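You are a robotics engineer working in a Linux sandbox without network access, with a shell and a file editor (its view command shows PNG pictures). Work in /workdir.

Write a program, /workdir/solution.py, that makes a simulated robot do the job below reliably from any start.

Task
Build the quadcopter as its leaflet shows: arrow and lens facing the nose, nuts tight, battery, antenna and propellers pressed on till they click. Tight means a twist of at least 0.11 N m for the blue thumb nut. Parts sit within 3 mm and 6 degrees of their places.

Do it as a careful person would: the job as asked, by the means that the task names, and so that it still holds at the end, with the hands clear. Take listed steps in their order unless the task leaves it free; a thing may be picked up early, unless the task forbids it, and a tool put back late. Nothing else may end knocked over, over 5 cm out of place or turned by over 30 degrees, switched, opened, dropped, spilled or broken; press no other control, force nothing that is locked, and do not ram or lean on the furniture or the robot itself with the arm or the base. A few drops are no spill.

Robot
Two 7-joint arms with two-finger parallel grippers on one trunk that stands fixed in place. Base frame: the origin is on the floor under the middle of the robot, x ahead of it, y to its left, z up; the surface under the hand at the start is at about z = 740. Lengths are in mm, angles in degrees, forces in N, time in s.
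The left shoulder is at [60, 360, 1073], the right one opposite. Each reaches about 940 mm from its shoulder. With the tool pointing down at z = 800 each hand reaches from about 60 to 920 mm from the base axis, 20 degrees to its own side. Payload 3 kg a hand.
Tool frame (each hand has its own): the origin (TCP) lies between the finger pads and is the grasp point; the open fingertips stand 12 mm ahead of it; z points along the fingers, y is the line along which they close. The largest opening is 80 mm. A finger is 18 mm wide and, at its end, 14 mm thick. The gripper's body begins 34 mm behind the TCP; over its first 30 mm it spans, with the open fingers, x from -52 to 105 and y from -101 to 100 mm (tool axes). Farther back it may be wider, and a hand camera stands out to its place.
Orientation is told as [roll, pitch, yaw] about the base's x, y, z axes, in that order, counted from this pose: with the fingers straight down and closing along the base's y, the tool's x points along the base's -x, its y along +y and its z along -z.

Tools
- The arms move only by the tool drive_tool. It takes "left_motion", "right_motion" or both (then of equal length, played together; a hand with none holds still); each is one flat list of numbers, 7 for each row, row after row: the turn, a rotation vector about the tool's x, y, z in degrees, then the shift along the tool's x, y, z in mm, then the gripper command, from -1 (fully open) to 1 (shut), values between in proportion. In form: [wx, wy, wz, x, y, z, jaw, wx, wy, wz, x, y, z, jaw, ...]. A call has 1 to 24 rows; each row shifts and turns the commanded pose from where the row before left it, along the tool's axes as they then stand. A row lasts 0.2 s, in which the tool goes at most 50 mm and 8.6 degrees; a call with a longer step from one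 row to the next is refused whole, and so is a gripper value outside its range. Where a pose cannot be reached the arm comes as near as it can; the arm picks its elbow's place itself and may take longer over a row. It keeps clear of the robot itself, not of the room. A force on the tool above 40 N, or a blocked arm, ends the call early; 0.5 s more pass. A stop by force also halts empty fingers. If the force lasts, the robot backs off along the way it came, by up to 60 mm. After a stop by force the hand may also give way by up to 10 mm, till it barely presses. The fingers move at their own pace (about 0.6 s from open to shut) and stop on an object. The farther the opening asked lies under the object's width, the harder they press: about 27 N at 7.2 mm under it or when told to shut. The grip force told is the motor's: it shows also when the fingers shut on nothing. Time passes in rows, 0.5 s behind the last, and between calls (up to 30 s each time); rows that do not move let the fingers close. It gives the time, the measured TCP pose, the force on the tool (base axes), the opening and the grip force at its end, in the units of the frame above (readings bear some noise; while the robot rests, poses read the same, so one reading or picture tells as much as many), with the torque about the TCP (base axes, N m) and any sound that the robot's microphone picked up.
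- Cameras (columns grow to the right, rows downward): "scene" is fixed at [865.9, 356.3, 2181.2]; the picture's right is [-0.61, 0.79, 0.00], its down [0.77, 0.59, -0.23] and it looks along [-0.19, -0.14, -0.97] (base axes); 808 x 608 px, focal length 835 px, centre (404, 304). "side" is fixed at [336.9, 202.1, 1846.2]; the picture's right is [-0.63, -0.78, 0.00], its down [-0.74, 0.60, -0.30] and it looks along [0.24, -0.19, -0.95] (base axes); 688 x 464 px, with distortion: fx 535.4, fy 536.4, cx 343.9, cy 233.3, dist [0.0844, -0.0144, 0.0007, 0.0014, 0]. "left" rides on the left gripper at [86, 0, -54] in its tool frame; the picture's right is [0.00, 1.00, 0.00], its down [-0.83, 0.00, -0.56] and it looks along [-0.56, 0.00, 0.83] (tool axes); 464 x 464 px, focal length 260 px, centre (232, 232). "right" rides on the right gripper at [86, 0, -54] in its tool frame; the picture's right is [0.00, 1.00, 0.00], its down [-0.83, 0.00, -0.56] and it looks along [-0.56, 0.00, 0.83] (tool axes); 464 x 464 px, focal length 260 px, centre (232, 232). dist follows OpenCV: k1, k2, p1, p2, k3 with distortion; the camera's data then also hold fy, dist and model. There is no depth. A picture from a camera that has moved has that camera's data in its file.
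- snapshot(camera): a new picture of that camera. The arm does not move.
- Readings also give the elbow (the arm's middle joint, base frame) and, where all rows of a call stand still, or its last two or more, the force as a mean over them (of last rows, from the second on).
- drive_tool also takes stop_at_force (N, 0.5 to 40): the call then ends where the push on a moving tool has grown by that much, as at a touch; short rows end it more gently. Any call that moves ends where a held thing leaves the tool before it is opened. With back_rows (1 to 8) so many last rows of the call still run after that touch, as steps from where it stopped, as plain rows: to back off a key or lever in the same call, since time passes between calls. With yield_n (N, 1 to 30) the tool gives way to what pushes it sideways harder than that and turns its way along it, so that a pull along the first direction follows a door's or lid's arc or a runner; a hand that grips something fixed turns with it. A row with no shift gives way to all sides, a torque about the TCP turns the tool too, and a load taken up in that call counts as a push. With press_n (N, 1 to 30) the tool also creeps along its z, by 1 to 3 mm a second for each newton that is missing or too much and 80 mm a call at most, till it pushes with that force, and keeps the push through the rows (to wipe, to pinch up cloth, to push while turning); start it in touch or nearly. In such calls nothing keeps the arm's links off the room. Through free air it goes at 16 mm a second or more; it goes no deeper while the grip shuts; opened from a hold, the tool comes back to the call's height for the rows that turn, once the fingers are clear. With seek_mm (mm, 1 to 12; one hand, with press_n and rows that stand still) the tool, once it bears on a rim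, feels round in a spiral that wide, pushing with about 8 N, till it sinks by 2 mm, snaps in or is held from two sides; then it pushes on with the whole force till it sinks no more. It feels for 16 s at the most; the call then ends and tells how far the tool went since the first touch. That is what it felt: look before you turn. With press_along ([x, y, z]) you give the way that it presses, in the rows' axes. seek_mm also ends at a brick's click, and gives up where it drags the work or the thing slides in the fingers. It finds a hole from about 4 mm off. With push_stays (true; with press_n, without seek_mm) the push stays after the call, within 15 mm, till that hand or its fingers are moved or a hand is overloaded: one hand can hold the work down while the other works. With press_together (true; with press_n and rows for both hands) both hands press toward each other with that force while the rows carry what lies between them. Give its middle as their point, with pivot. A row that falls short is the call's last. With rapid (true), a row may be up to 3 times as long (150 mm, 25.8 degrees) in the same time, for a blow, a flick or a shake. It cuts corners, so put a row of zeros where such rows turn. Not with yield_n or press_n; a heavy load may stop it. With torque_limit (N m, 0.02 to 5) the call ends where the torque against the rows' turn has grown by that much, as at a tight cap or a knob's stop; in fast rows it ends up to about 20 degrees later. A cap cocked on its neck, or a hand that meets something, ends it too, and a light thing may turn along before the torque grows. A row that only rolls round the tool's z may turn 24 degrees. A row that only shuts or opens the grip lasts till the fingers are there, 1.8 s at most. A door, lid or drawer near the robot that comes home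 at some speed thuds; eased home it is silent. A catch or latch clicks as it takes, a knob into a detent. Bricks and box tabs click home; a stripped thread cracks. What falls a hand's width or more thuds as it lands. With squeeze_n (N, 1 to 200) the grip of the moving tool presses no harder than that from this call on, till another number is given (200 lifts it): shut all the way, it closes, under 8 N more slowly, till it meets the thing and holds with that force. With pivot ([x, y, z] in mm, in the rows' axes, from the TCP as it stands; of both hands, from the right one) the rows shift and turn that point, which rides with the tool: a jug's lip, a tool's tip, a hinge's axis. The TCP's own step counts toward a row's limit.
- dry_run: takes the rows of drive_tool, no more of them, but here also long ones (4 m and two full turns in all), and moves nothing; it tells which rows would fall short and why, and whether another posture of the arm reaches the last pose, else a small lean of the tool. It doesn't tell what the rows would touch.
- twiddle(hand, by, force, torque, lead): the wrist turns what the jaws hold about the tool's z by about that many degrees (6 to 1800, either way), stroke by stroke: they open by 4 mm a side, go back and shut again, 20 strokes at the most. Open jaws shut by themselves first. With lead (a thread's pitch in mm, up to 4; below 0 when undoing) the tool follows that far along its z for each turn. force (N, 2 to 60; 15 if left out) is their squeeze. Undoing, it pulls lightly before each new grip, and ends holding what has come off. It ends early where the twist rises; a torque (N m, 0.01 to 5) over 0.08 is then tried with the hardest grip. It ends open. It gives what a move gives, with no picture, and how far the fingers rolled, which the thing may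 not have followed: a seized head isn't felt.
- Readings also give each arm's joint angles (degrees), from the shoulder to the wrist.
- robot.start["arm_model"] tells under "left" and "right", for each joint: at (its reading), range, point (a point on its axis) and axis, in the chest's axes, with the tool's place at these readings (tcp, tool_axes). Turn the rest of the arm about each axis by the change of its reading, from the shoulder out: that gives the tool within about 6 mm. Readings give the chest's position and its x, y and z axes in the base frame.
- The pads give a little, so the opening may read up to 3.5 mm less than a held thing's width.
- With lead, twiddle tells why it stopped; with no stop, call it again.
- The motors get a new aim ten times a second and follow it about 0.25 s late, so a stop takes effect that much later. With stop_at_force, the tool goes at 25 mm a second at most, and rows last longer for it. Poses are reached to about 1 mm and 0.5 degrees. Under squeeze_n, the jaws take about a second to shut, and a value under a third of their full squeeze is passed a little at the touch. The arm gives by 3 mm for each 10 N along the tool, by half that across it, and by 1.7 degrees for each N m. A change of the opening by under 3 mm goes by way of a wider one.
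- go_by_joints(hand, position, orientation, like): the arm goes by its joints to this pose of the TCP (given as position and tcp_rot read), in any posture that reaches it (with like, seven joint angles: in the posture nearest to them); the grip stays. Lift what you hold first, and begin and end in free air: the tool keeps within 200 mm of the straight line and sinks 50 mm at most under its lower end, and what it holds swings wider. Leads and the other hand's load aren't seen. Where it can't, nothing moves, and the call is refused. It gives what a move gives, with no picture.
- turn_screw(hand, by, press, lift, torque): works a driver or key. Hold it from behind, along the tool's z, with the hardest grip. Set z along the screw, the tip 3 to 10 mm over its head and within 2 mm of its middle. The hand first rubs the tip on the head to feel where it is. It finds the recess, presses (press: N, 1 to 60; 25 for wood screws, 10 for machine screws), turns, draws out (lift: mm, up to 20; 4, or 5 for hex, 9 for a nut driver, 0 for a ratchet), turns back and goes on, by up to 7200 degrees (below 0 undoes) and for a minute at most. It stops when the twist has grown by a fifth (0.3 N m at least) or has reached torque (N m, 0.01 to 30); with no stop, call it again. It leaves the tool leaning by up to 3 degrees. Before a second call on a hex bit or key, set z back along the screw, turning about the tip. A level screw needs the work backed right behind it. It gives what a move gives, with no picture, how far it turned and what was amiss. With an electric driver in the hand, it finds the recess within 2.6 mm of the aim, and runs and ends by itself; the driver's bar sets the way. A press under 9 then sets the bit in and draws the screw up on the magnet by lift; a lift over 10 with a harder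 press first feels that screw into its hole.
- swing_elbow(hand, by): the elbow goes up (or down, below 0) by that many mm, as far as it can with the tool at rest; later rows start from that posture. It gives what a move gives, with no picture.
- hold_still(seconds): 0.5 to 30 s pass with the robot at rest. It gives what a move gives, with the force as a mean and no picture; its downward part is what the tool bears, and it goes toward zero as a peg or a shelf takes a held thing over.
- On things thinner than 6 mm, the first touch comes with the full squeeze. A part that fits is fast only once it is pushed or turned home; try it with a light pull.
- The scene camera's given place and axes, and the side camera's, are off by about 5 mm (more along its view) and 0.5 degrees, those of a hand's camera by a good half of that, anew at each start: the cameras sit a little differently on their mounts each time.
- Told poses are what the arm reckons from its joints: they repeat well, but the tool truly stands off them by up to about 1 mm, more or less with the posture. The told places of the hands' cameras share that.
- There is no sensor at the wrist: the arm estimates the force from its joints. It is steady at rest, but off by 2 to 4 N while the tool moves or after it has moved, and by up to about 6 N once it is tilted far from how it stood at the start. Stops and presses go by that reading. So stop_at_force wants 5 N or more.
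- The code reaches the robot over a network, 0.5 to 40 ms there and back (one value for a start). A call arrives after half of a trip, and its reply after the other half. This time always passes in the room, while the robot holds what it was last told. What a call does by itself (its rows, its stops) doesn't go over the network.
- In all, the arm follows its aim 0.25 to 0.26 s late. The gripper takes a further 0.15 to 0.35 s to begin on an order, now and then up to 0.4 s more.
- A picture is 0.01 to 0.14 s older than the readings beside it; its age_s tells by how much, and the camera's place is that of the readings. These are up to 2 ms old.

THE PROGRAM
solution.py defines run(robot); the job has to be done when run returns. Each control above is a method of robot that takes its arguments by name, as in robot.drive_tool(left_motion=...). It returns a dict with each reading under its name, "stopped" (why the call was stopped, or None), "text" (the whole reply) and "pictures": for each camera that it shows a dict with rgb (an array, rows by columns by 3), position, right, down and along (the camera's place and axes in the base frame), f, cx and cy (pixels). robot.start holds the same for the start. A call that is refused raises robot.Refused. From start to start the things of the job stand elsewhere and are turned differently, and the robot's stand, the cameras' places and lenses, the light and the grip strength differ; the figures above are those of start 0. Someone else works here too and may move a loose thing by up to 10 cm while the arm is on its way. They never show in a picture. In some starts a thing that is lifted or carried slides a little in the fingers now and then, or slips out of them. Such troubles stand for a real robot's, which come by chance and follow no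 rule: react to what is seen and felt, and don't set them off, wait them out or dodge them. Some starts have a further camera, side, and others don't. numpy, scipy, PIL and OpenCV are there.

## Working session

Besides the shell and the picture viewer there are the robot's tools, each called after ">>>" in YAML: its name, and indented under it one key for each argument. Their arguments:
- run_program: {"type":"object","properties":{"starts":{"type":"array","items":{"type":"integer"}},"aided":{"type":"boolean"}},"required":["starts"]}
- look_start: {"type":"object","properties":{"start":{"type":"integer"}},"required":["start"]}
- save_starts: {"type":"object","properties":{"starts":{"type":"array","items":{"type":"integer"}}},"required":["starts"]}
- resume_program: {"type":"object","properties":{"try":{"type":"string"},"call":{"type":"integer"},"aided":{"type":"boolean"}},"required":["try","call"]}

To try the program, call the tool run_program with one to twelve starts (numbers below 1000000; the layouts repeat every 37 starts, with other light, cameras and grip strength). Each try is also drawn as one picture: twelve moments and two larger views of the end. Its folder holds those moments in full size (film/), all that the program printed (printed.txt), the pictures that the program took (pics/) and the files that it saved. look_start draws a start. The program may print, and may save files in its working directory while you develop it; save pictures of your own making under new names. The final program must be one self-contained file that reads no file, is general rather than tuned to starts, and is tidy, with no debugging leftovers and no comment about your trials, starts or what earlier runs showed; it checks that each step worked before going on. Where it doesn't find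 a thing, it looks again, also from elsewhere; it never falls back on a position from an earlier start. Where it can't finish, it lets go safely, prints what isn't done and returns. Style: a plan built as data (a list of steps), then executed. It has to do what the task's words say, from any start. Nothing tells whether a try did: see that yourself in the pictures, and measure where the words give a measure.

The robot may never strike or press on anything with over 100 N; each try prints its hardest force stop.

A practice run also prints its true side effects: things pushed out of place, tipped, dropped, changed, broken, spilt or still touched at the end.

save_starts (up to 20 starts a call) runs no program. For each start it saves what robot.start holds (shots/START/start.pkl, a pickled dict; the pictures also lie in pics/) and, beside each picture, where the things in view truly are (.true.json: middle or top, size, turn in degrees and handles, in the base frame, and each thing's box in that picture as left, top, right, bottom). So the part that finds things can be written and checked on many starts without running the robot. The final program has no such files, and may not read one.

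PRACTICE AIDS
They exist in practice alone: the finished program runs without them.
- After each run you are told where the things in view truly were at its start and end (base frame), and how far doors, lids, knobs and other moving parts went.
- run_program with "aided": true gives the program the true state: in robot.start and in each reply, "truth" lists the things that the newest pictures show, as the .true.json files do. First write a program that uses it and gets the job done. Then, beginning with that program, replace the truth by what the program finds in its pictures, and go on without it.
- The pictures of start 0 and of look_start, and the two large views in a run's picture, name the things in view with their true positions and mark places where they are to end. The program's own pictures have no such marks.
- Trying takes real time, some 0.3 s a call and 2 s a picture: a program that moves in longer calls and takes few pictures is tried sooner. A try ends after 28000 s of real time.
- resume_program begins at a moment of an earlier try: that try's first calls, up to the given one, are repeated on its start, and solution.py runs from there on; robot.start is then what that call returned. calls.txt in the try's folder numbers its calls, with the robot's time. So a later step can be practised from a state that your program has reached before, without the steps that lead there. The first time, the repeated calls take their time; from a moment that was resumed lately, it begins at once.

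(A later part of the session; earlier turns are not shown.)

View /workdir/runs/044_start31/film.png

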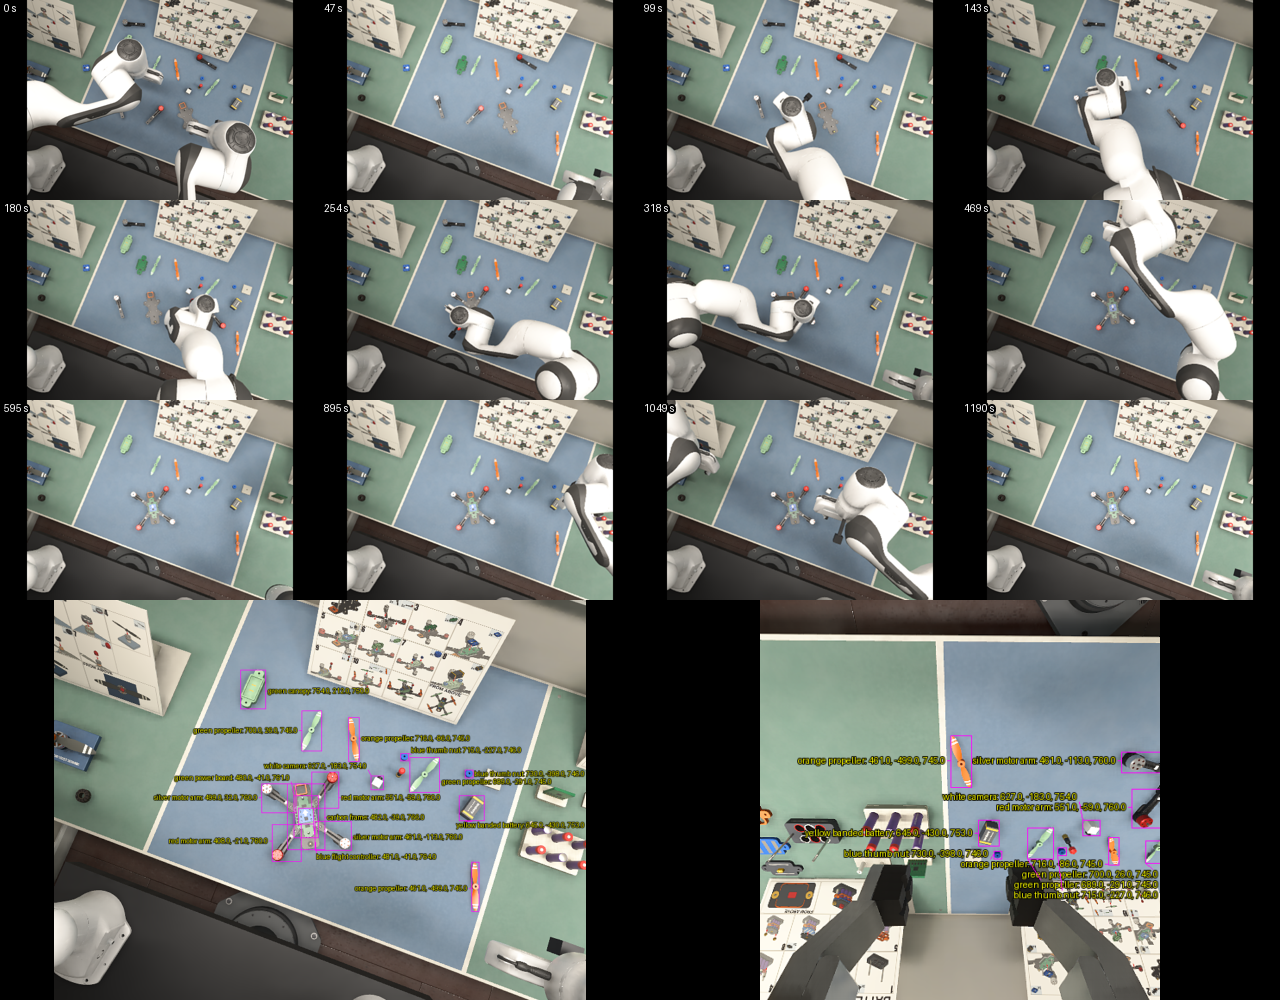

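View /workdir/runs/044_start26/film.png

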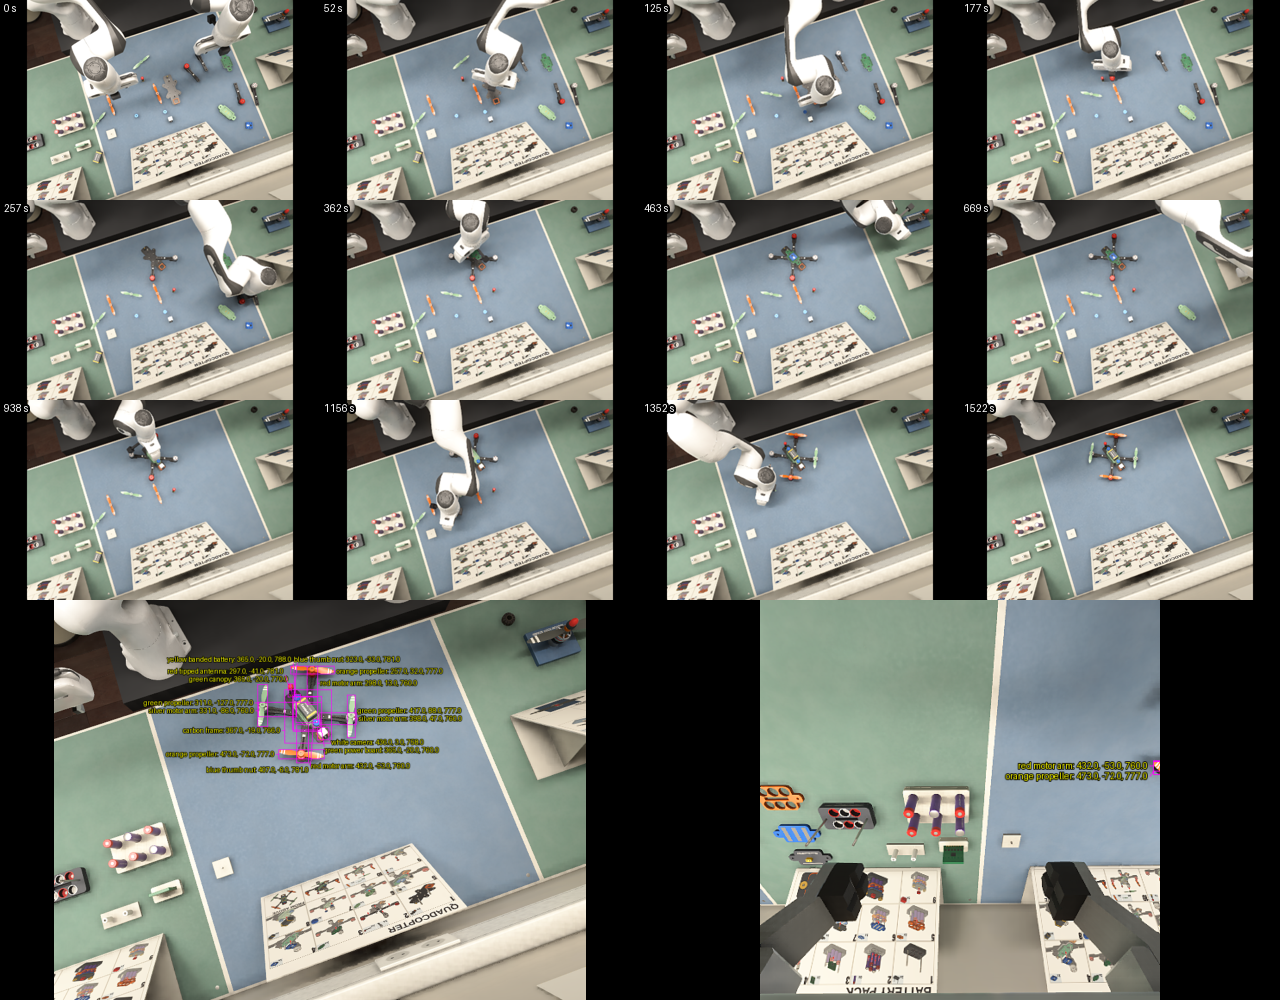

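```bash
cd /workdir && cat src/d_search.py src/g_bench.py
```

```text
# ---------------------------------------------------------------- searching the table by colour

TINTS = {  # as a camera without colour cast sees them: colour, spread by shade, spread by glare, noise
    'blue mat': (MAT, 0.18, 3, 2.6), 'green mat': ((102, 130, 122), 0.18, 3, 2.6),
    'dark': ((62, 64, 68), 0.3, 22, 5), 'white': ((195, 200, 206), 0.2, 10, 7),
    'red': ((185, 58, 52), 0.2, 25, 9), 'orange': ((211, 120, 61), 0.15, 18, 9),
    'yellow': ((190, 165, 80), 0.2, 15, 10), 'green': ((62, 118, 88), 0.15, 18, 7),
    'mint': ((132, 172, 143), 0.15, 12, 6), 'blue': ((62, 105, 175), 0.22, 18, 12),
    'blue in glare': ((130, 190, 245), 0.12, 12, 9)}
TINT_OF = {BLACK: 'dark', CARBON: 'dark', CELL: 'dark', SILVER: 'white', WHITE: 'white', RED: 'red', ORANGE: 'orange',
           YELLOW: 'yellow', GOLD: 'yellow', GREEN: 'green', MINT: 'mint', BLUE: 'blue'}


def grid(xs, ys, z=0.0):
    return np.stack(np.broadcast_arrays(xs[:, None], ys[None, :], z), -1)


def balance(views):
    """Sets the gains of the views' camera so that the mat before the robot has its own colour."""
    points = grid(np.arange(330.0, 650, 8), np.arange(-250.0, 250, 8), TABLE).reshape(-1, 3)
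    colours = np.vstack([view.colours(view.project(points))[view.clear(points) > 0.5] for view in views])
    views[0].camera.gains = np.array(MAT) / np.median(colours, 0)


def tints(view):
    """For each tint, how likely each pixel of the view has it; 'ground' is either mat."""
    if view.tints is None:
        image = view.smooth * view.camera.gains + 1
        chroma = np.log(image[..., ::2] / image[..., 1:2])
        level = image[..., 1]
        ground = sum(np.linalg.norm(chroma - np.log(np.array(c[::2]) / c[1]), axis=2) < 0.045
                     for c, *_ in (TINTS['blue mat'], TINTS['green mat'])) * (level > 45) * view.mask
        usual = np.median(level[ground > 0]) if ground.sum() > 500 else MAT[1]
        ground = (ground * (np.abs(np.log(level / usual)) < 0.45)).astype(np.float32)
        local = (cv2.blur(level * ground, (91, 91)) + 0.03 * usual) / (cv2.blur(ground, (91, 91)) + 0.03)
        image *= (MAT[1] / local)[..., None]
        likely = {}
        for name, (colour, shade, glare, noise) in TINTS.items():
            spread = np.outer(colour, colour) * shade ** 2 + glare ** 2 + noise ** 2 * np.eye(3)
            root = inv(np.linalg.cholesky(spread))
            likely[name] = np.exp(-0.5 * (((image - colour) @ root.T) ** 2).sum(2)) * np.linalg.det(root)
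        total = sum(likely.values()) + 2e-6
        likely['ground'] = likely.pop('blue mat') + likely.pop('green mat')
        likely['blue'] += likely.pop('blue in glare')
        view.tints = {name: (value / total).astype(np.float32) for name, value in likely.items()}
    return view.tints


def from_above(shape, cell, margin=0.0):
    """A grid over the shape, with the height of its top (nan beside it) and the solid that is there."""
    xs, ys = (np.arange(np.floor((shape.low[k] - margin) / cell), (shape.high[k] + margin) / cell + 1) * cell
              for k in (0, 1))
    points, eye = grid(xs, ys), np.array([0, 0, 1e5])
    rays = unit(points.reshape(-1, 3) - eye)
    casts = [shape.cast(eye, some) for some in np.array_split(rays, len(rays) // 4000 + 1)]
    depth, which, _ = map(np.concatenate, zip(*casts))
    points[..., 2] = np.where(which >= 0, eye[2] + depth * rays[:, 2], np.nan).reshape(points.shape[:2])
    return points, which.reshape(points.shape[:2])


def pattern(shape):
    """What a shape looks like from above: for each tint some points of its top, and a ring of ground round it."""
    points, which = from_above(shape, 1.0, 10)
    names = np.array([TINT_OF.get(tuple(colour), '') for colour in shape.colours] + [''])[which]
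    outside = cv2.distanceTransform((which < 0).astype(np.uint8), cv2.DIST_L2, 5)
    groups = {name: points[cv2.distanceTransform((names == name).astype(np.uint8), cv2.DIST_L2, 5) > 1.9]
              for name in sorted(set(TINT_OF.values()))}
    groups['ground'] = np.nan_to_num(points[np.abs(outside - 6) < 0.6])
    random = np.random.default_rng(0)
    return {name: random.permutation(group)[:int(2 * len(group) ** 0.45)]
            for name, group in groups.items() if len(group) > 8}


class Mosaic:
    """The tints of several views laid over a patch of the table, at any height."""
    CELL, RIM = 2.5, 64

    def __init__(self, views, low, high):
        self.views, self.layers = views, {}
        self.xs, self.ys = (np.arange(low[k] - self.RIM * self.CELL, high[k] + self.RIM * self.CELL, self.CELL)
                            for k in (0, 1))

    def layer(self, name, z):
        level = 6 * round(z / 6)
        if level not in self.layers:
            points = grid(self.xs, self.ys, TABLE + level)
            sums, weight = dict.fromkeys(tints(self.views[0]), 0.003), 0.01
            for view in self.views:
                pixels = view.project(points).astype(np.float32)
                share = cv2.remap(view.mask, pixels, None, cv2.INTER_LINEAR)
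                share *= 1e11 / ((points - view.eye) ** 2).sum(2) ** 2
                weight = weight + share
                for tint, likely in tints(view).items():
                    sums[tint] = sums[tint] + share * cv2.remap(likely, pixels, None, cv2.INTER_LINEAR)
            self.layers[level] = {tint: total / weight for tint, total in sums.items()}
        return self.layers[level][name]

    def candidates(self, groups, period, count):
        """The poses on the table at which a pattern agrees best with the tints, and how well, from 0 to 1."""
        span = max(np.linalg.norm(points[:, :2], axis=1).max() for points in groups.values())
        yaws = np.linspace(0, period, int(np.radians(period) * max(span / 5, 4)) + 1, endpoint=False)
        rim, size = self.RIM, (len(self.xs) - 2 * self.RIM, len(self.ys) - 2 * self.RIM)
        best, best_yaw = np.full(size, -9, np.float32), np.zeros(size)
        weights = np.array([len(points) for points in groups.values()]) ** 0.5
        main = max(groups.keys() - {'ground'}, key=lambda name: len(groups[name]))
        ring = (self.layer('ground', 0) + 1 - self.layer(main, 6)) / 2
        for yaw in yaws:
            score = np.zeros(size, np.float32)
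            for weight, (name, points) in zip(weights / weights.sum(), groups.items()):
                total = np.zeros(size, np.float32)
                for (i, j), z in zip(np.rint(turned(points[:, :2], yaw) / self.CELL).astype(int) + rim, points[:, 2]):
                    total += (ring if name == 'ground' else self.layer(name, z))[i:i + size[0], j:j + size[1]]
                score += np.float32(weight) * np.log(total / len(points) + 0.03)
            best_yaw[score > best] = yaw
            best = np.maximum(best, score)
        peaks = np.argwhere(best >= cv2.dilate(best, np.ones((7, 7), np.uint8)))
        peaks = peaks[np.argsort(-best[tuple(peaks.T)])[:count]]
        return [(flat(self.xs[i + rim], self.ys[j + rim], TABLE, best_yaw[i, j]), float(np.exp(best[i, j])))
                for i, j in peaks]


# ---------------------------------------------------------------- how high things stand on the table

def stereo(a, b):
    """Points on all but the bare mats, from two views of which b lies to the right of a."""
    across = unit(b.eye - a.eye)
    along = unit(a.T[:3, 2] - across * (a.T[:3, 2] @ across))
    pixels = grid(np.arange(float(a.size[1])), np.arange(-96.0, a.size[0]))[..., 1::-1]
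    axes = np.array([across, np.cross(along, across), along])
    rays = np.dstack([(pixels - a.centre) / a.focal, np.ones(pixels.shape[:2])]) @ axes
    images = [sample(view.image, view.project(view.eye + 100 * rays)) for view in (a, b)]
    matcher = cv2.StereoSGBM_create(16, 80, 5, P1=300, P2=2400, disp12MaxDiff=1, uniquenessRatio=8,
                                    speckleWindowSize=40, speckleRange=1, mode=cv2.STEREO_SGBM_MODE_HH)
    shift = matcher.compute(*[np.clip(image * 110 / image.mean(), 0, 255).astype(np.uint8) for image in images]) / 16
    grey = cv2.GaussianBlur(images[0].mean(2), (0, 0), 1)
    sure = (shift > 16) & (cv2.blur(np.abs(np.gradient(grey, axis=1)), (3, 3)) > 0.012 * grey.mean())
    points = a.eye + rays[sure] * (a.focal[0] * np.linalg.norm(b.eye - a.eye) / shift[sure])[:, None]
    return points[(a.clear(points) * b.clear(points) > 0.5) & (sample(tints(a)['ground'], a.project(points)) < 0.5)]


class Relief:
    """A map of heights over the table."""
    CELL, LOW, SIZE = 2.5, np.array([100.0, -850.0]), (440, 680)
    WAYS_OUT = np.c_[np.vstack([circle(r, n=8) for r in (3, 6, 10, 16, 28)]), np.zeros(40)]

    def __init__(self, heights=None):
        self.heights = np.zeros(self.SIZE, np.float32) if heights is None else heights.astype(np.float32)

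    def cells(self, points):
        cells = np.rint((points[..., :2] - self.LOW) / self.CELL).astype(int)
        return tuple(np.clip(cells, 0, np.array(self.SIZE) - 1).T)

    def add(self, points):
        np.maximum.at(self.heights, self.cells(points), points[:, 2] - TABLE)
        return self

    def grown(self, by):
        return Relief(cv2.dilate(self.heights, disc(by)))

    def distances(self):
        """How far each cell is from the nearest that is not bare."""
        return Relief(cv2.distanceTransform((self.heights == 0).astype(np.uint8), cv2.DIST_L2, 5) * self.CELL)

    def at(self, points):
        return self.heights[self.cells(points)].T

    def depth(self, points):
        """How far each point would have to go, up or sideways, to come clear."""
        depth = np.maximum(self.at(points) + TABLE - points[..., 2], 0)
        aside = points[depth > 0][:, None] + self.WAYS_OUT
        ways = np.linalg.norm(self.WAYS_OUT, axis=1) + np.maximum(self.at(aside) + TABLE - aside[..., 2], 0)
        depth[depth > 0] = np.minimum(depth[depth > 0], ways.min(1))
        return depth


def disc(radius):
    return cv2.getStructuringElement(cv2.MORPH_ELLIPSE, (2 * int(round(radius / Relief.CELL)) + 1,) * 2)


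def furniture(pairs, parts):
    """The relief of all that stands on the table but the parts, whose relief is given."""
    views = [view for pair in pairs for view in pair]
    points = np.vstack([stereo(*pair) for pair in pairs])
    tops = parts.grown(14).at(points)
    points = points[(points[:, 2] > TABLE + 14) & ((tops == 0) | (points[:, 2] > TABLE + tops + 25))]
    bare = [cv2.erode(tints(view)['ground'], np.ones((5, 5), np.uint8)) * view.mask for view in views]
    points = points[sum(sample(image, view.project(points)) for image, view in zip(bare, views)) < 0.9]
    tall = Relief().add(points[cKDTree(points).query(points, 12)[0][:, -1] < 9]).heights
    tall = cv2.morphologyEx(tall, cv2.MORPH_CLOSE, disc(14))
    floor = grid(*[Relief.LOW[k] + Relief.CELL * np.arange(Relief.SIZE[k]) for k in (0, 1)], TABLE)
    free = sum(sample(tints(view)['ground'] * view.mask, view.project(floor)) for view in views) > 0.9
    covered = cv2.morphologyEx((~free & (parts.grown(5).heights == 0)).astype(np.uint8), cv2.MORPH_OPEN, disc(12))
    count, blobs = cv2.connectedComponents((tall > 0).astype(np.uint8))
    based = np.bincount(blobs.ravel(), cv2.dilate(covered, disc(30)).ravel(), count) > 0.3 * np.bincount(blobs.ravel())
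    heights = np.maximum(tall * based[blobs], 20 * covered)
    tents = cv2.morphologyEx(covered, cv2.MORPH_CLOSE, disc(18))
    tents = cv2.morphologyEx(tents, cv2.MORPH_OPEN, np.ones((52, 52), np.uint8))
    slope = np.zeros(Relief.SIZE[1])
    for row in np.flatnonzero(floor[:, 0, 0] > 450):
        slope = np.minimum(slope + 1.8 * Relief.CELL, 290) * tents[row]
        heights[row] = np.maximum(heights[row], slope)
    heights[np.flatnonzero(cv2.erode(1 - covered, disc(12)).sum(1) > 60)[-1] + 7:] = 320
    return Relief(heights)


# ---------------------------------------------------------------- what is known of the bench

ON_TABLE = (6, 6, 0.3, 0.3, 0.3, 15)
TABLE_TOP = (230, -660), (1040, 660)
RIVALS = {'red': 'white', 'white': 'red', 'orange': 'mint', 'mint': 'orange'}


def relief_of(parts):
    relief = Relief()
    for part in parts:
        relief.add(apply(part.T, part.kind.top))
    return relief


class Room:
    """Tells how deep a hand, and what it holds, would come into a relief."""

    def __init__(self, furniture, parts):
        loose = relief_of(parts)
        self.near, self.far, self.wide = (Relief(np.maximum(furniture.grown(a).heights, loose.grown(b).heights))
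                                          for a, b in ((5, 2.5), (10, 5), (25, 12)))
        self.far.heights += 3
        self.wide.heights += 12 * (self.wide.heights > 0)

    def depth(self, poses, opening, load=np.zeros((0, 3)), wide=False):
        """For each pose; `load` are points in the tool's axes. With `wide`, a good way round things is asked for."""
        poses = np.array(poses)
        turns, places = poses[:, :3, :3].transpose(0, 2, 1), poses[:, None, :3, 3]
        pieces = (np.vstack([finger_points(opening), load]), self.near), (BODY_POINTS, self.far)
        return np.max([(self.wide if wide else relief).depth(points @ turns + places).max(1)
                       for points, relief in pieces], 0)

    def cramping(self, hand, poses):
        """About how deep the hand's forearm would come into things at these poses."""
        return min(self.far.depth(hand.forearm(np.array(poses))).max(), 80)


class Bench:
    """The furniture, the loose parts, those missed where they seemed to lie, and the built ones by name."""

    def __init__(self):
        self.furniture, self.loose, self.missed, self.built = Relief(), [], [], {}

    def parts(self, but=None):
        return [part for part in (*self.loose, *self.built.values()) if part is not but]

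    def room(self, but=None):
        return Room(self.furniture, self.parts(but))

    def around(self, part):
        return [other.thing for other in self.parts(part)
                if np.linalg.norm((other.T - part.T)[:2, 3]) < other.kind.radius + part.kind.radius + 30]

    def drone(self):
        """The built parts as one."""
        T = self.built['frame'].T
        return Part(merged(self.built.values(), T), T)

    def move_drone(self, T):
        change = T @ inv(self.built['frame'].T)
        for part in self.built.values():
            part.T = change @ part.T


def mosaic_round(views, T, reach=125):
    return Mosaic(views, T[:2, 3] - reach, T[:2, 3] + reach)


def best_views(views, point, count=4):
    """The nearest views that show the point, from places well apart."""
    chosen = []
    for view in sorted(views, key=lambda view: np.linalg.norm(view.eye - point)):
        apart = len(views) <= count or all(np.linalg.norm(view.eye - other.eye) > 60 for other in chosen)
        if apart and view.clear(point[None])[0] > 0.5:
            chosen.append(view)
    return chosen[:count]


def miscoloured(kind, T, views):
    """Whether the views show a motor or a propeller at pose T in the colour of the other sort."""
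    def excess(name, points):
        return np.mean([sample(tints(view)[RIVALS[name]] - tints(view)[name], view.project(points)) for view in views])
    return kind.count == 2 and any(excess(name, apply(T, kind.pattern[name])) > 0.2
                                   for name in RIVALS.keys() & kind.pattern.keys())


def search(kind, mosaic, taken=(), count=1, least=0.36, missed=()):
    """Up to `count` parts of this kind, upright or toppled, that the mosaic's views show apart from the taken parts.

    Places count less at which such parts have been `missed` before."""
    occupied, kept = relief_of(taken), []
    turns = {'camera': range(0, 360, 45), 'flight controller': range(0, 360, 90)}.get(kind.name, (0,))
    extra = 20 if kind.name == 'camera' else 6

    def free(form, T):
        return (occupied.at(apply(T, form.top)) > 0).mean() < 0.3

    def refined(form, T, agreement, spread):
        views = best_views(mosaic.views, T[:3, 3])
        reach = max(3, 4 / views[0].pixel_size(T[:3, 3]))
        fits = [fit(form.shape, T @ flat(x, y, 0, turn), views, ON_TABLE, (), (reach, reach / 1.5, 2, 1.5), 150)
                for x in spread for y in spread for turn in turns]
        T, support = max(fits, key=lambda result: result[1])
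        doubt = sum(part.kind is form and np.linalg.norm((part.T - T)[:2, 3]) < 20 for part in missed)
        return support * agreement ** 0.5 - 0.1 * doubt, form, levelled(T)

    def keep(found, least):
        note('search', kind.name, least, [(round(score, 2), form is kind, T[:2, 3].round()) for score, form, T in sorted(found, key=lambda r: -r[0])[:count + 1]])
        for score, form, T in sorted(found, key=lambda result: -result[0]):
            if score > least and free(form, T) and len(kept) < count:
                occupied.add(apply(T, form.top))
                kept.append(Part(form, T))
    guesses = [(form, T, agreement) for form in (kind, *kind.toppled)
               for T, agreement in mosaic.candidates(form.pattern, form.period, count + extra)
               if agreement > 0.4 and free(form, T) and (views := best_views(mosaic.views, T[:3, 3]))
               and not miscoloured(form, T, views)]
    found = [refined(*guess, (0,)) for guess in guesses]
    keep(found, max(least, 0.5))
    if len(kept) < count:
        left = [index for index, (form, T, _) in enumerate(guesses) if free(form, T)]
        likely = {*sorted(left, key=lambda index: -guesses[index][2])[:3],
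                  *sorted(left, key=lambda index: -found[index][0])[:3]}
        keep(found + [refined(*guesses[index], (-9, 0, 9)) for index in likely], least)
    return kept


@functools.cache
def attitudes(kind):
    """Ways in which a fallen part may lie, each with the pattern that it then shows."""
    axes = [(1, 0, 0), (-1, 0, 0), (0, 1, 0), (0, -1, 0)][:1 if kind.period == ROUND else 4]
    rests = [np.eye(4)] + [pose(rot=tilt * np.array(axis)) for tilt in (14, 35, 62, 90) for axis in axes]
    rests = [raised(rest, -apply(rest, kind.shape.points)[:, 2].min()) for rest in rests]
    shown = [(rest, pattern(Shape([(apply(rest, points), colour) for points, colour in kind.solids])))
             for rest in rests if apply(rest, kind.shape.points)[:, 2].max() < 70]
    return [(rest, groups) for rest, groups in shown if len(groups) > 1]


def tumbled(kind, mosaic, others, furniture):
    """The pose of a part that may lie any way, on the table or on other parts, and how well the views bear it out."""
    bulky = Relief(cv2.morphologyEx((furniture.heights > 0).astype(np.uint8), cv2.MORPH_OPEN, disc(36)))
    tops = relief_of(others)

    def taken(T):
        points = apply(T, kind.shape.points)
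        return bulky.at(T[:3, 3]) or (tops.at(points) > np.maximum(points[:, 2] - TABLE + 3, 12)).mean() > 0.4 or any(
            part.kind.name.split()[-1] == kind.name.split()[-1] and np.linalg.norm((part.T - T)[:3, 3]) < 12
            and (kind.radius < 30 or abs(part.T[:3, 0] @ T[:3, 0]) > 0.97) for part in others)

    def sunk(T):
        return max(TABLE - apply(T, kind.shape.points)[:, 2].min(), 0)

    def refined(T, agreement, slack, reaches, limit):
        around = [part.thing for part in others if np.linalg.norm((part.T - T)[:2, 3]) < part.kind.radius + kind.radius]
        T, support = kind.fit(raised(T, sunk(T)), best_views(mosaic.views, T[:3, 3]), slack, around, reaches, limit)
        return support * max(agreement, 0) ** 0.5 * np.interp(sunk(T), (2, 12), (1, 0)) * (not taken(T)), T, agreement
    guesses, found = [], []
    for (rest, groups), lift in itertools.product(attitudes(kind), (0, 10, 22, 36)):
        candidates = mosaic.candidates({name: points + (0, 0, lift) for name, points in groups.items()}, 360, 4)
        guesses += [(agreement - lift / 250, raised(T, lift) @ rest) for T, agreement in candidates]
    for agreement, T in sorted(guesses, key=lambda guess: -guess[0]):
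        tried_here = sum(np.linalg.norm((T - other)[:2, 3]) < 40 for _, other, _ in found)
        if len(found) < 100 and tried_here < 45 and not taken(T):
            square = kind.name in ('camera', 'flight controller') and T[2, 2] > 0.99
            found += [refined(T @ flat(0, 0, 0, turn), agreement, (6, 6, 6, 15, 15, 15), (8, 5, 3, 2), 120)
                      for turn in range(0, 360, 90 if square else 360)]
    found = [refined(T, agreement, (4, 4, 4, 10, 10, 10), (4, 2.5, 1.5), 400)
             for _, T, agreement in sorted(found, key=lambda r: -r[0])[:8]]
    note('tumbled', kind.name, [(round(s, 2), round(a, 2), T[:3, 3].round(), round(tilt_of(T))) for s, T, a in sorted(found, key=lambda r: -r[0])[:3]])
    return max(found, key=lambda result: result[0] + 0.06 * (not askew(result[1])), default=(0, None))[:2]
```

```bash
cd /workdir && cat src/f_kit.py && cat tmp/t44.py && cat tmp/lib.py
```

```text
# ---------------------------------------------------------------- the kinds of parts and the plan

class Kind:
    """A kind of part. It looks the same after a turn by `period`; a grip is (x, y, z, yaw, width).

    It is put on with one of its `grips`; the `spare` ones only serve to fetch it from an awkward place."""

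    def __init__(self, name, count, solids, period, grips, spare, entry=0.0, holes=((0, 0),),
                 play=(0.35, 0.35, 0.2, 0.3, 0.3, 0.6)):
        self.name, self.count, self.solids, self.period, self.entry = name, count, solids, period, entry
        self.grips, self.spare, self.holes = grips, spare, np.c_[np.array(holes), np.zeros(len(holes))]
        self.shape, self.play = Shape(solids), np.array(play)
        self.pattern = pattern(self.shape)
        top = from_above(self.shape, 1.5)[0]
        self.top = top[np.isfinite(top[..., 2])]
        self.radius = np.linalg.norm(self.top[:, :2], axis=1).max()
        self.twins = [flat(0, 0, 0, yaw) for yaw in range(0, 360, period)]
        self.upright, self.rest, self.toppled = self, np.eye(4), []

    def may_lie(self, rest, grips, spare):
        """Adds a kind for such a part that has toppled into the pose `rest`; its grips serve to stand it up."""
        kind = Kind(self.name, 0, [(apply(rest, points), colour) for points, colour in self.solids], 360, grips, spare)
        kind.upright, kind.rest = self, rest
        self.toppled.append(kind)

    def fit(self, T, views, slack, *more, **options):
        return fit(self.shape, T, views, (*slack[:5], 0.01 if self.period == ROUND else slack[5]), *more, **options)


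def all_round(x, z, width):
    return [(x, 0, z, yaw, width) for yaw in range(0, 180, 30)]


ROUND = 20
ARM_GRIPS = [(-5, 0, 14.3, 0, 14.5)], [(-48, 0, 14.3, 0, 16), (-28, 0, 14.3, 0, 16), *all_round(MOTOR, 26, 28)]
ARM_HOLES, ARM_PLAY = [(22 - ARM, 0), (46 - ARM, 0)], (0.3, 0.25, 0.2, 0.4, 0.3, 1.3)
PROPELLER_GRIPS, PROPELLER_PLAY = ([(0, 0, 13.8, 0, 15.8)], []), (0.2, 0.2, 0.3, 0.7, 0.7, 15)
STUDS = [(STUD, 0), (-STUD, 0)]
KINDS = {kind.name: kind for kind in (
    Kind('frame', 1, frame_solids(), 360, [(POCKET, 0, 17.5, 0, 28.5)],
         all_round(STUD, 30, 5) + all_round(-STUD, 30, 5)),
    Kind('red arm', 2, arm_solids(RED), 360, *ARM_GRIPS, 8, ARM_HOLES, ARM_PLAY),
    Kind('silver arm', 2, arm_solids(SILVER), 360, *ARM_GRIPS, 8, ARM_HOLES, ARM_PLAY),
    Kind('canopy', 1, canopy_solids(), 180, [(0, 0, 14.5, 0, 44)],
         [(46, 0, 14.5, 0, 26), (-46, 0, 14.5, 0, 26), (0, 0, 28, 90, 65)], 32, STUDS),
    Kind('power board', 1, board_solids(), 180, [(0, 0, 14, 0, 52.8)],
         [(42, 0, 14, 0, 24.8), (-42, 0, 14, 0, 24.8), (0, 12, 21.5, 90, 27.2), (0, -12, 21.5, 90, 27.2)], 40, STUDS),
    Kind('battery', 1, battery_solids(), 180, [(0, 0, 19.5, 0, 30)], [(0, 0, 16, 90, 58)], 5, rect(58, 30)),
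    Kind('orange propeller', 2, propeller_solids(ORANGE, 1), 180, *PROPELLER_GRIPS, 9, play=PROPELLER_PLAY),
    Kind('green propeller', 2, propeller_solids(MINT, -1), 180, *PROPELLER_GRIPS, 9, play=PROPELLER_PLAY),
    Kind('flight controller', 1, controller_solids(), 360, [(0, 0, 14, 0, 34.3)], [(0, 0, 14, 90, 34.3)], 9,
         rect(24, 24)),
    Kind('antenna', 1, antenna_solids(), ROUND, [(0, 0, 25, 0, 11.8)], [(0, 0, 48, 0, 15.7)], 8.5,
         play=(0.2, 0.2, 0.3, 1, 1, 0.01)),
    Kind('nut', 2, nut_solids(), ROUND, [(0, 0, 18.5, 0, 18.3)], [(0, 0, 14, 0, 18.3)], 17,
         play=(0.15, 0.15, 1.5, 0.3, 0.3, 0.01)),
    Kind('camera', 1, camera_solids(), 360, [(0, 0, 23, 0, 21.7)], [(3.7, 0, 24, 90, 29)], 8.5, rect(22, 22),
         (0.35, 0.35, 0.4, 1, 1, 1.5)))}
KINDS['antenna'].may_lie(pose((-28, 0, 6.3), (0, 88, 0)), [(22, 0, 14, 0, 15.7)], [(-14, 0, 14, 0, 12.6)])

Step = collections.namedtuple('Step', 'action name kind base seat', defaults=(None,) * 3)
CORNERS = (('front right', 'red', 'orange', -45), ('front left', 'silver', 'green', 45),
           ('rear left', 'red', 'orange', 135), ('rear right', 'silver', 'green', -135))
PLAN = [  # the leaflet's steps: what to do, with which part and of what kind, and its seat on an earlier part
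    Step('explore', 'bench'),
    Step('lay_out', 'frame', 'frame'),
    *[Step('lay', f'{corner} arm', f'{motor} arm', 'frame', flat(0, 0, 0, yaw) @ flat(ARM, 0, 0))
      for corner, motor, _, yaw in CORNERS],
    Step('lay', 'power board', 'power board', 'frame', flat(0, 0, 12)),
    Step('lay', 'flight controller', 'flight controller', 'power board', flat(0, 0, 8)),
    Step('lay', 'camera', 'camera', 'frame', flat(POCKET, 0, 3.7)),
    Step('lay', 'canopy', 'canopy', 'frame', flat(0, 0, 20)),
    Step('screw', 'front nut', 'nut', 'frame', flat(STUD, 0, 34.9)),
    Step('screw', 'rear nut', 'nut', 'frame', flat(-STUD, 0, 34.9)),
    *[Step('tighten', f'{end} nut') for end in ('rear', 'front') * 2],
    Step('click', 'battery', 'battery', 'canopy', flat(0, 0, 14.9)),
    Step('click', 'antenna', 'antenna', 'frame', flat(POST, 0, 11.8)),
    *[Step('click', f'{corner} propeller', f'{blade} propeller', f'{corner} arm', flat(MOTOR, 0, 32, 90))
      for corner, _, blade, _ in CORNERS],
    Step('inspect', 'quadcopter')]


class Part:
    """A part at pose T, with the tool's poses on it that have failed; once built in, it has a `seat` on its `base`."""

    def __init__(self, kind, T):
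        self.kind, self.T, self.failed, self.base, self.seat = kind, T, [], None, None
        self.sighted = self.fallen = False

    @property
    def thing(self):
        return self.kind.shape, self.T

    @property
    def misfit(self):
        return offset_of(inv(self.base.T @ self.seat) @ self.T)

    def failures(self, on_part):
        return sum(np.abs(offset_of(inv(other) @ on_part)).max() < 12 for other in self.failed)


def fit_together(parts, views):
    """Fits the frame, which comes first, and the parts that sit on it with some play; gives their edge supports."""
    prior, drawn = levelled(parts[0].T), None
    for reach in (7, 4, 2.5, 1.5):
        if drawn is None or np.abs(offset_of(inv(drawn) @ parts[0].T)).max() > 1.5:
            drawn = parts[0].T
            outlines = [(index, Outline(*part.thing, view, [other.thing for other in parts if other is not part], 350))
                        for index, part in enumerate(parts) for view in views]
            outlines = [(index, outline) for index, outline in outlines if len(outline.points) > 5]
        matches = [outline.match(parts[index].T, reach) for index, outline in outlines]
        for tolerance in (reach, reach / 2, reach / 2):
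            blocks = [(-offset_of(inv(prior) @ parts[0].T), {0: np.eye(6)}, (6, 6, 0.7, 0.2, 0.2, 6))]
            for index, part in enumerate(parts[1:], 1):
                own = adjoint(pose(-part.kind.holes.mean(0)))
                carried = own @ adjoint(inv(part.T) @ part.base.T)
                blocks.append((-own @ part.misfit, {index: own, parts.index(part.base): -carried}, part.kind.play))
            for (index, outline), found in zip(outlines, matches):
                miss, slopes = outline.equations(parts[index].T, found, tolerance)
                blocks.append((miss, {index: slopes[:, :6]}, np.ones(len(miss))))
            A = np.vstack([np.hstack([slopes.get(index, np.zeros((len(miss), 6))) for index in range(len(parts))])
                           / np.array(spread)[:, None] for miss, slopes, spread in blocks])
            b = np.concatenate([miss / spread for miss, _, spread in blocks])
            for part, step in zip(parts, np.linalg.solve(A.T @ A, A.T @ b).reshape(-1, 6)):
                part.T = part.T @ pose(step[:3], step[3:])
    return [np.concatenate([[], *(outline.support(part.T) for index, outline in outlines if parts[index] is part)])
            for part in parts]


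def whole_drone():
    """The finished drone as one kind, in the frame's axes."""
    placed = {'frame': Part(KINDS['frame'], np.eye(4))}
    for step in PLAN:
        if step.base:
            placed[step.name] = Part(KINDS[step.kind], placed[step.base].T @ step.seat)
    return merged(placed.values(), np.eye(4))


def merged(parts, T):
    """The parts as one kind, in the axes of pose T."""
    solids = [(apply(inv(T) @ part.T, points), colour) for part in parts for points, colour in part.kind.solids]
    return Kind('drone', 1, solids, 360, [], [])


DRONE = whole_drone()
exec(open('/workdir/tmp/t31.py').read())
import os,re
for run in sys.argv[1:]:
    d=glob.glob(f'/workdir/runs/{run}')[0]
    call=min(int(re.findall(r'state_(\d+)',f)[0]) for f in glob.glob(d+'/state_*.pkl'))
    st=recstate(run,call); V=list(recviews(run,0,call).values())[:16]
    for v in V:
        c=st['hands'][v.h=='right']['cam']; v.camera.error,v.camera.gains=c[1:]
    job=mkjob(run,call); old=job.bench.loose; job.bench.loose=[]; job.bench.built={}; job.site=None
    pairs=[(V[4*i+j],V[4*i+j+2]) for i in range(4) for j in range(2)]
    t=time.time(); job.take_stock(pairs); new=job.bench.loose
    def has(L,p): return any(q.kind is p.kind and np.linalg.norm((q.T-p.T)[:2,3])<6 and abs(wrap(yaw_of(q.T)-yaw_of(p.T),p.kind.period))<12 for q in L)
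    print(run,len(old),len(new),'%.0fs'%(time.time()-t),'gone',[(p.kind.name,offset_of(p.T)[[0,1,5]].round()) for p in old if not has(new,p)],'new',[(p.kind.name,offset_of(p.T)[[0,1,5]].round()) for p in new if not has(old,p)],flush=True)
import glob
for f in sorted(glob.glob('/workdir/src/*.py')): exec(compile(open(f).read(),f,'exec'))
exec(open('/workdir/tmp/common.py').read())
def overlay(view,items,box=None,scale=2,around=()):
    im=cv2.resize(np.clip(view.image,0,255).astype(np.uint8),None,fx=scale,fy=scale,interpolation=cv2.INTER_CUBIC)
    for shape,T in items:
        o=Outline(shape,T,view,around)
        if not len(o.points): continue
        px=o.project(T)[0]; s=o.support(T)
        for p,q in zip(px,s): cv2.circle(im,tuple(np.round(((p+0.5)*scale-0.5)*16).astype(int).tolist()),10,(0,255,0) if q>0.5 else (255,0,255),-1,cv2.LINE_AA,4)
    if box is not None:
        c,h=box; im=cv2.getRectSubPix(im,(2*h,2*h),tuple(map(float,(np.array(c)+0.5)*scale)))
    return im
np.set_printoptions(suppress=True,precision=2,linewidth=200)
def fingers(tcp,w): return [(FINGER,tcp@flat(0,0,0,a)@pose((0,w/2,0))) for a in (0,180)]
def dbviews(run):
    cams={}; out=[]
    for d in loaddb(run):
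        if 'R' not in d: continue
        tcp=np.eye(4); tcp[:3,:3]=d['R']; tcp[:3,3]=d['p']
        cam=cams.setdefault(d['h'],Camera(inv(tcp)@told_pose(d['cam'])))
        v=View(d['cam'],cam,tcp,fingers(tcp,d['w'])); v.name=d['name']; v.h=d['h']; out.append(v)
    return out
def fakecal(vs,s):
    "calibrate survey cameras on true part poses"
    tr=[(k,T) for k,T in truth(s) if k in ('frame','red arm','canopy','battery','orange propeller','silver arm')]
    shp={'frame':Shape(frame_solids()),'red arm':Shape(arm_solids(RED)),'silver arm':Shape(arm_solids(SILVER)),'canopy':Shape(canopy_solids()),'battery':Shape(battery_solids()),'orange propeller':Shape(propeller_solids(ORANGE,1))}
    for h in ('left','right'):
        V=[v for v in vs if v.h==h]; L=[]
        for v in V:
            for k,T in tr:
                if v.clear(T[None,:3,3])[0]<0.5: continue
                own,sc=fit(shp[k],T,[v],(8,8,0.3,0.3,0.3,3),reaches=(6,4,2,1.5),limit=150)
                if sc>0.5: o=Outline(shp[k],own,v,limit=150); L.append((o,o.match(own,1.5),T))
        cam=V[0].camera; st=1/np.array([3.5]*3+[.4]*3)
        for tol in (10,5,2,1.5,1.5):
            m,J=zip(*[o.equations(T,f,tol) for o,f,T in L]); A=np.vstack([np.vstack(J)[:,6:],np.diag(st)]); b=np.concatenate([*m,-offset_of(cam.error)*st])
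            d=np.linalg.solve(A.T@A,A.T@b); cam.error=cam.error@pose(d[:3],d[3:])
        print(h,offset_of(cam.error))
def recviews(run,lo=0,hi=9999):
    out={}; f=open(glob.glob(f'/workdir/runs/{run}*/views.pkl')[0],'rb')
    while True:
        try: d=pickle.load(f)
        except EOFError: return out
        if d['call']<lo: continue
        if d['call']>hi: return out
        cam=Camera(d['cam'][0]); cam.error,cam.gains=d['cam'][1:]
        v=View(dict(rgb=d['img'],f=d['f'][0],cx=d['c'][0]+.5,cy=d['c'][1]+.5),cam,d['tcp'],fingers(d['tcp'],d['w'])); v.d=d; v.h=d['h']; out[d['call']]=v
def recstate(run,call):
    st=pickle.load(open(glob.glob(f'/workdir/runs/{run}*/state_{call}.pkl')[0],'rb')); return st
def show(ims,cols,path='/workdir/tmp/sheet.png'):
    ims=list(ims)
    while len(ims)%cols: ims.append(np.zeros_like(ims[0]))
    cv2.imwrite(path,np.vstack([np.hstack(ims[i:i+cols]) for i in range(0,len(ims),cols)])[...,::-1])
def note(*a):
    if globals().get('LOUD'): print(*a)
```

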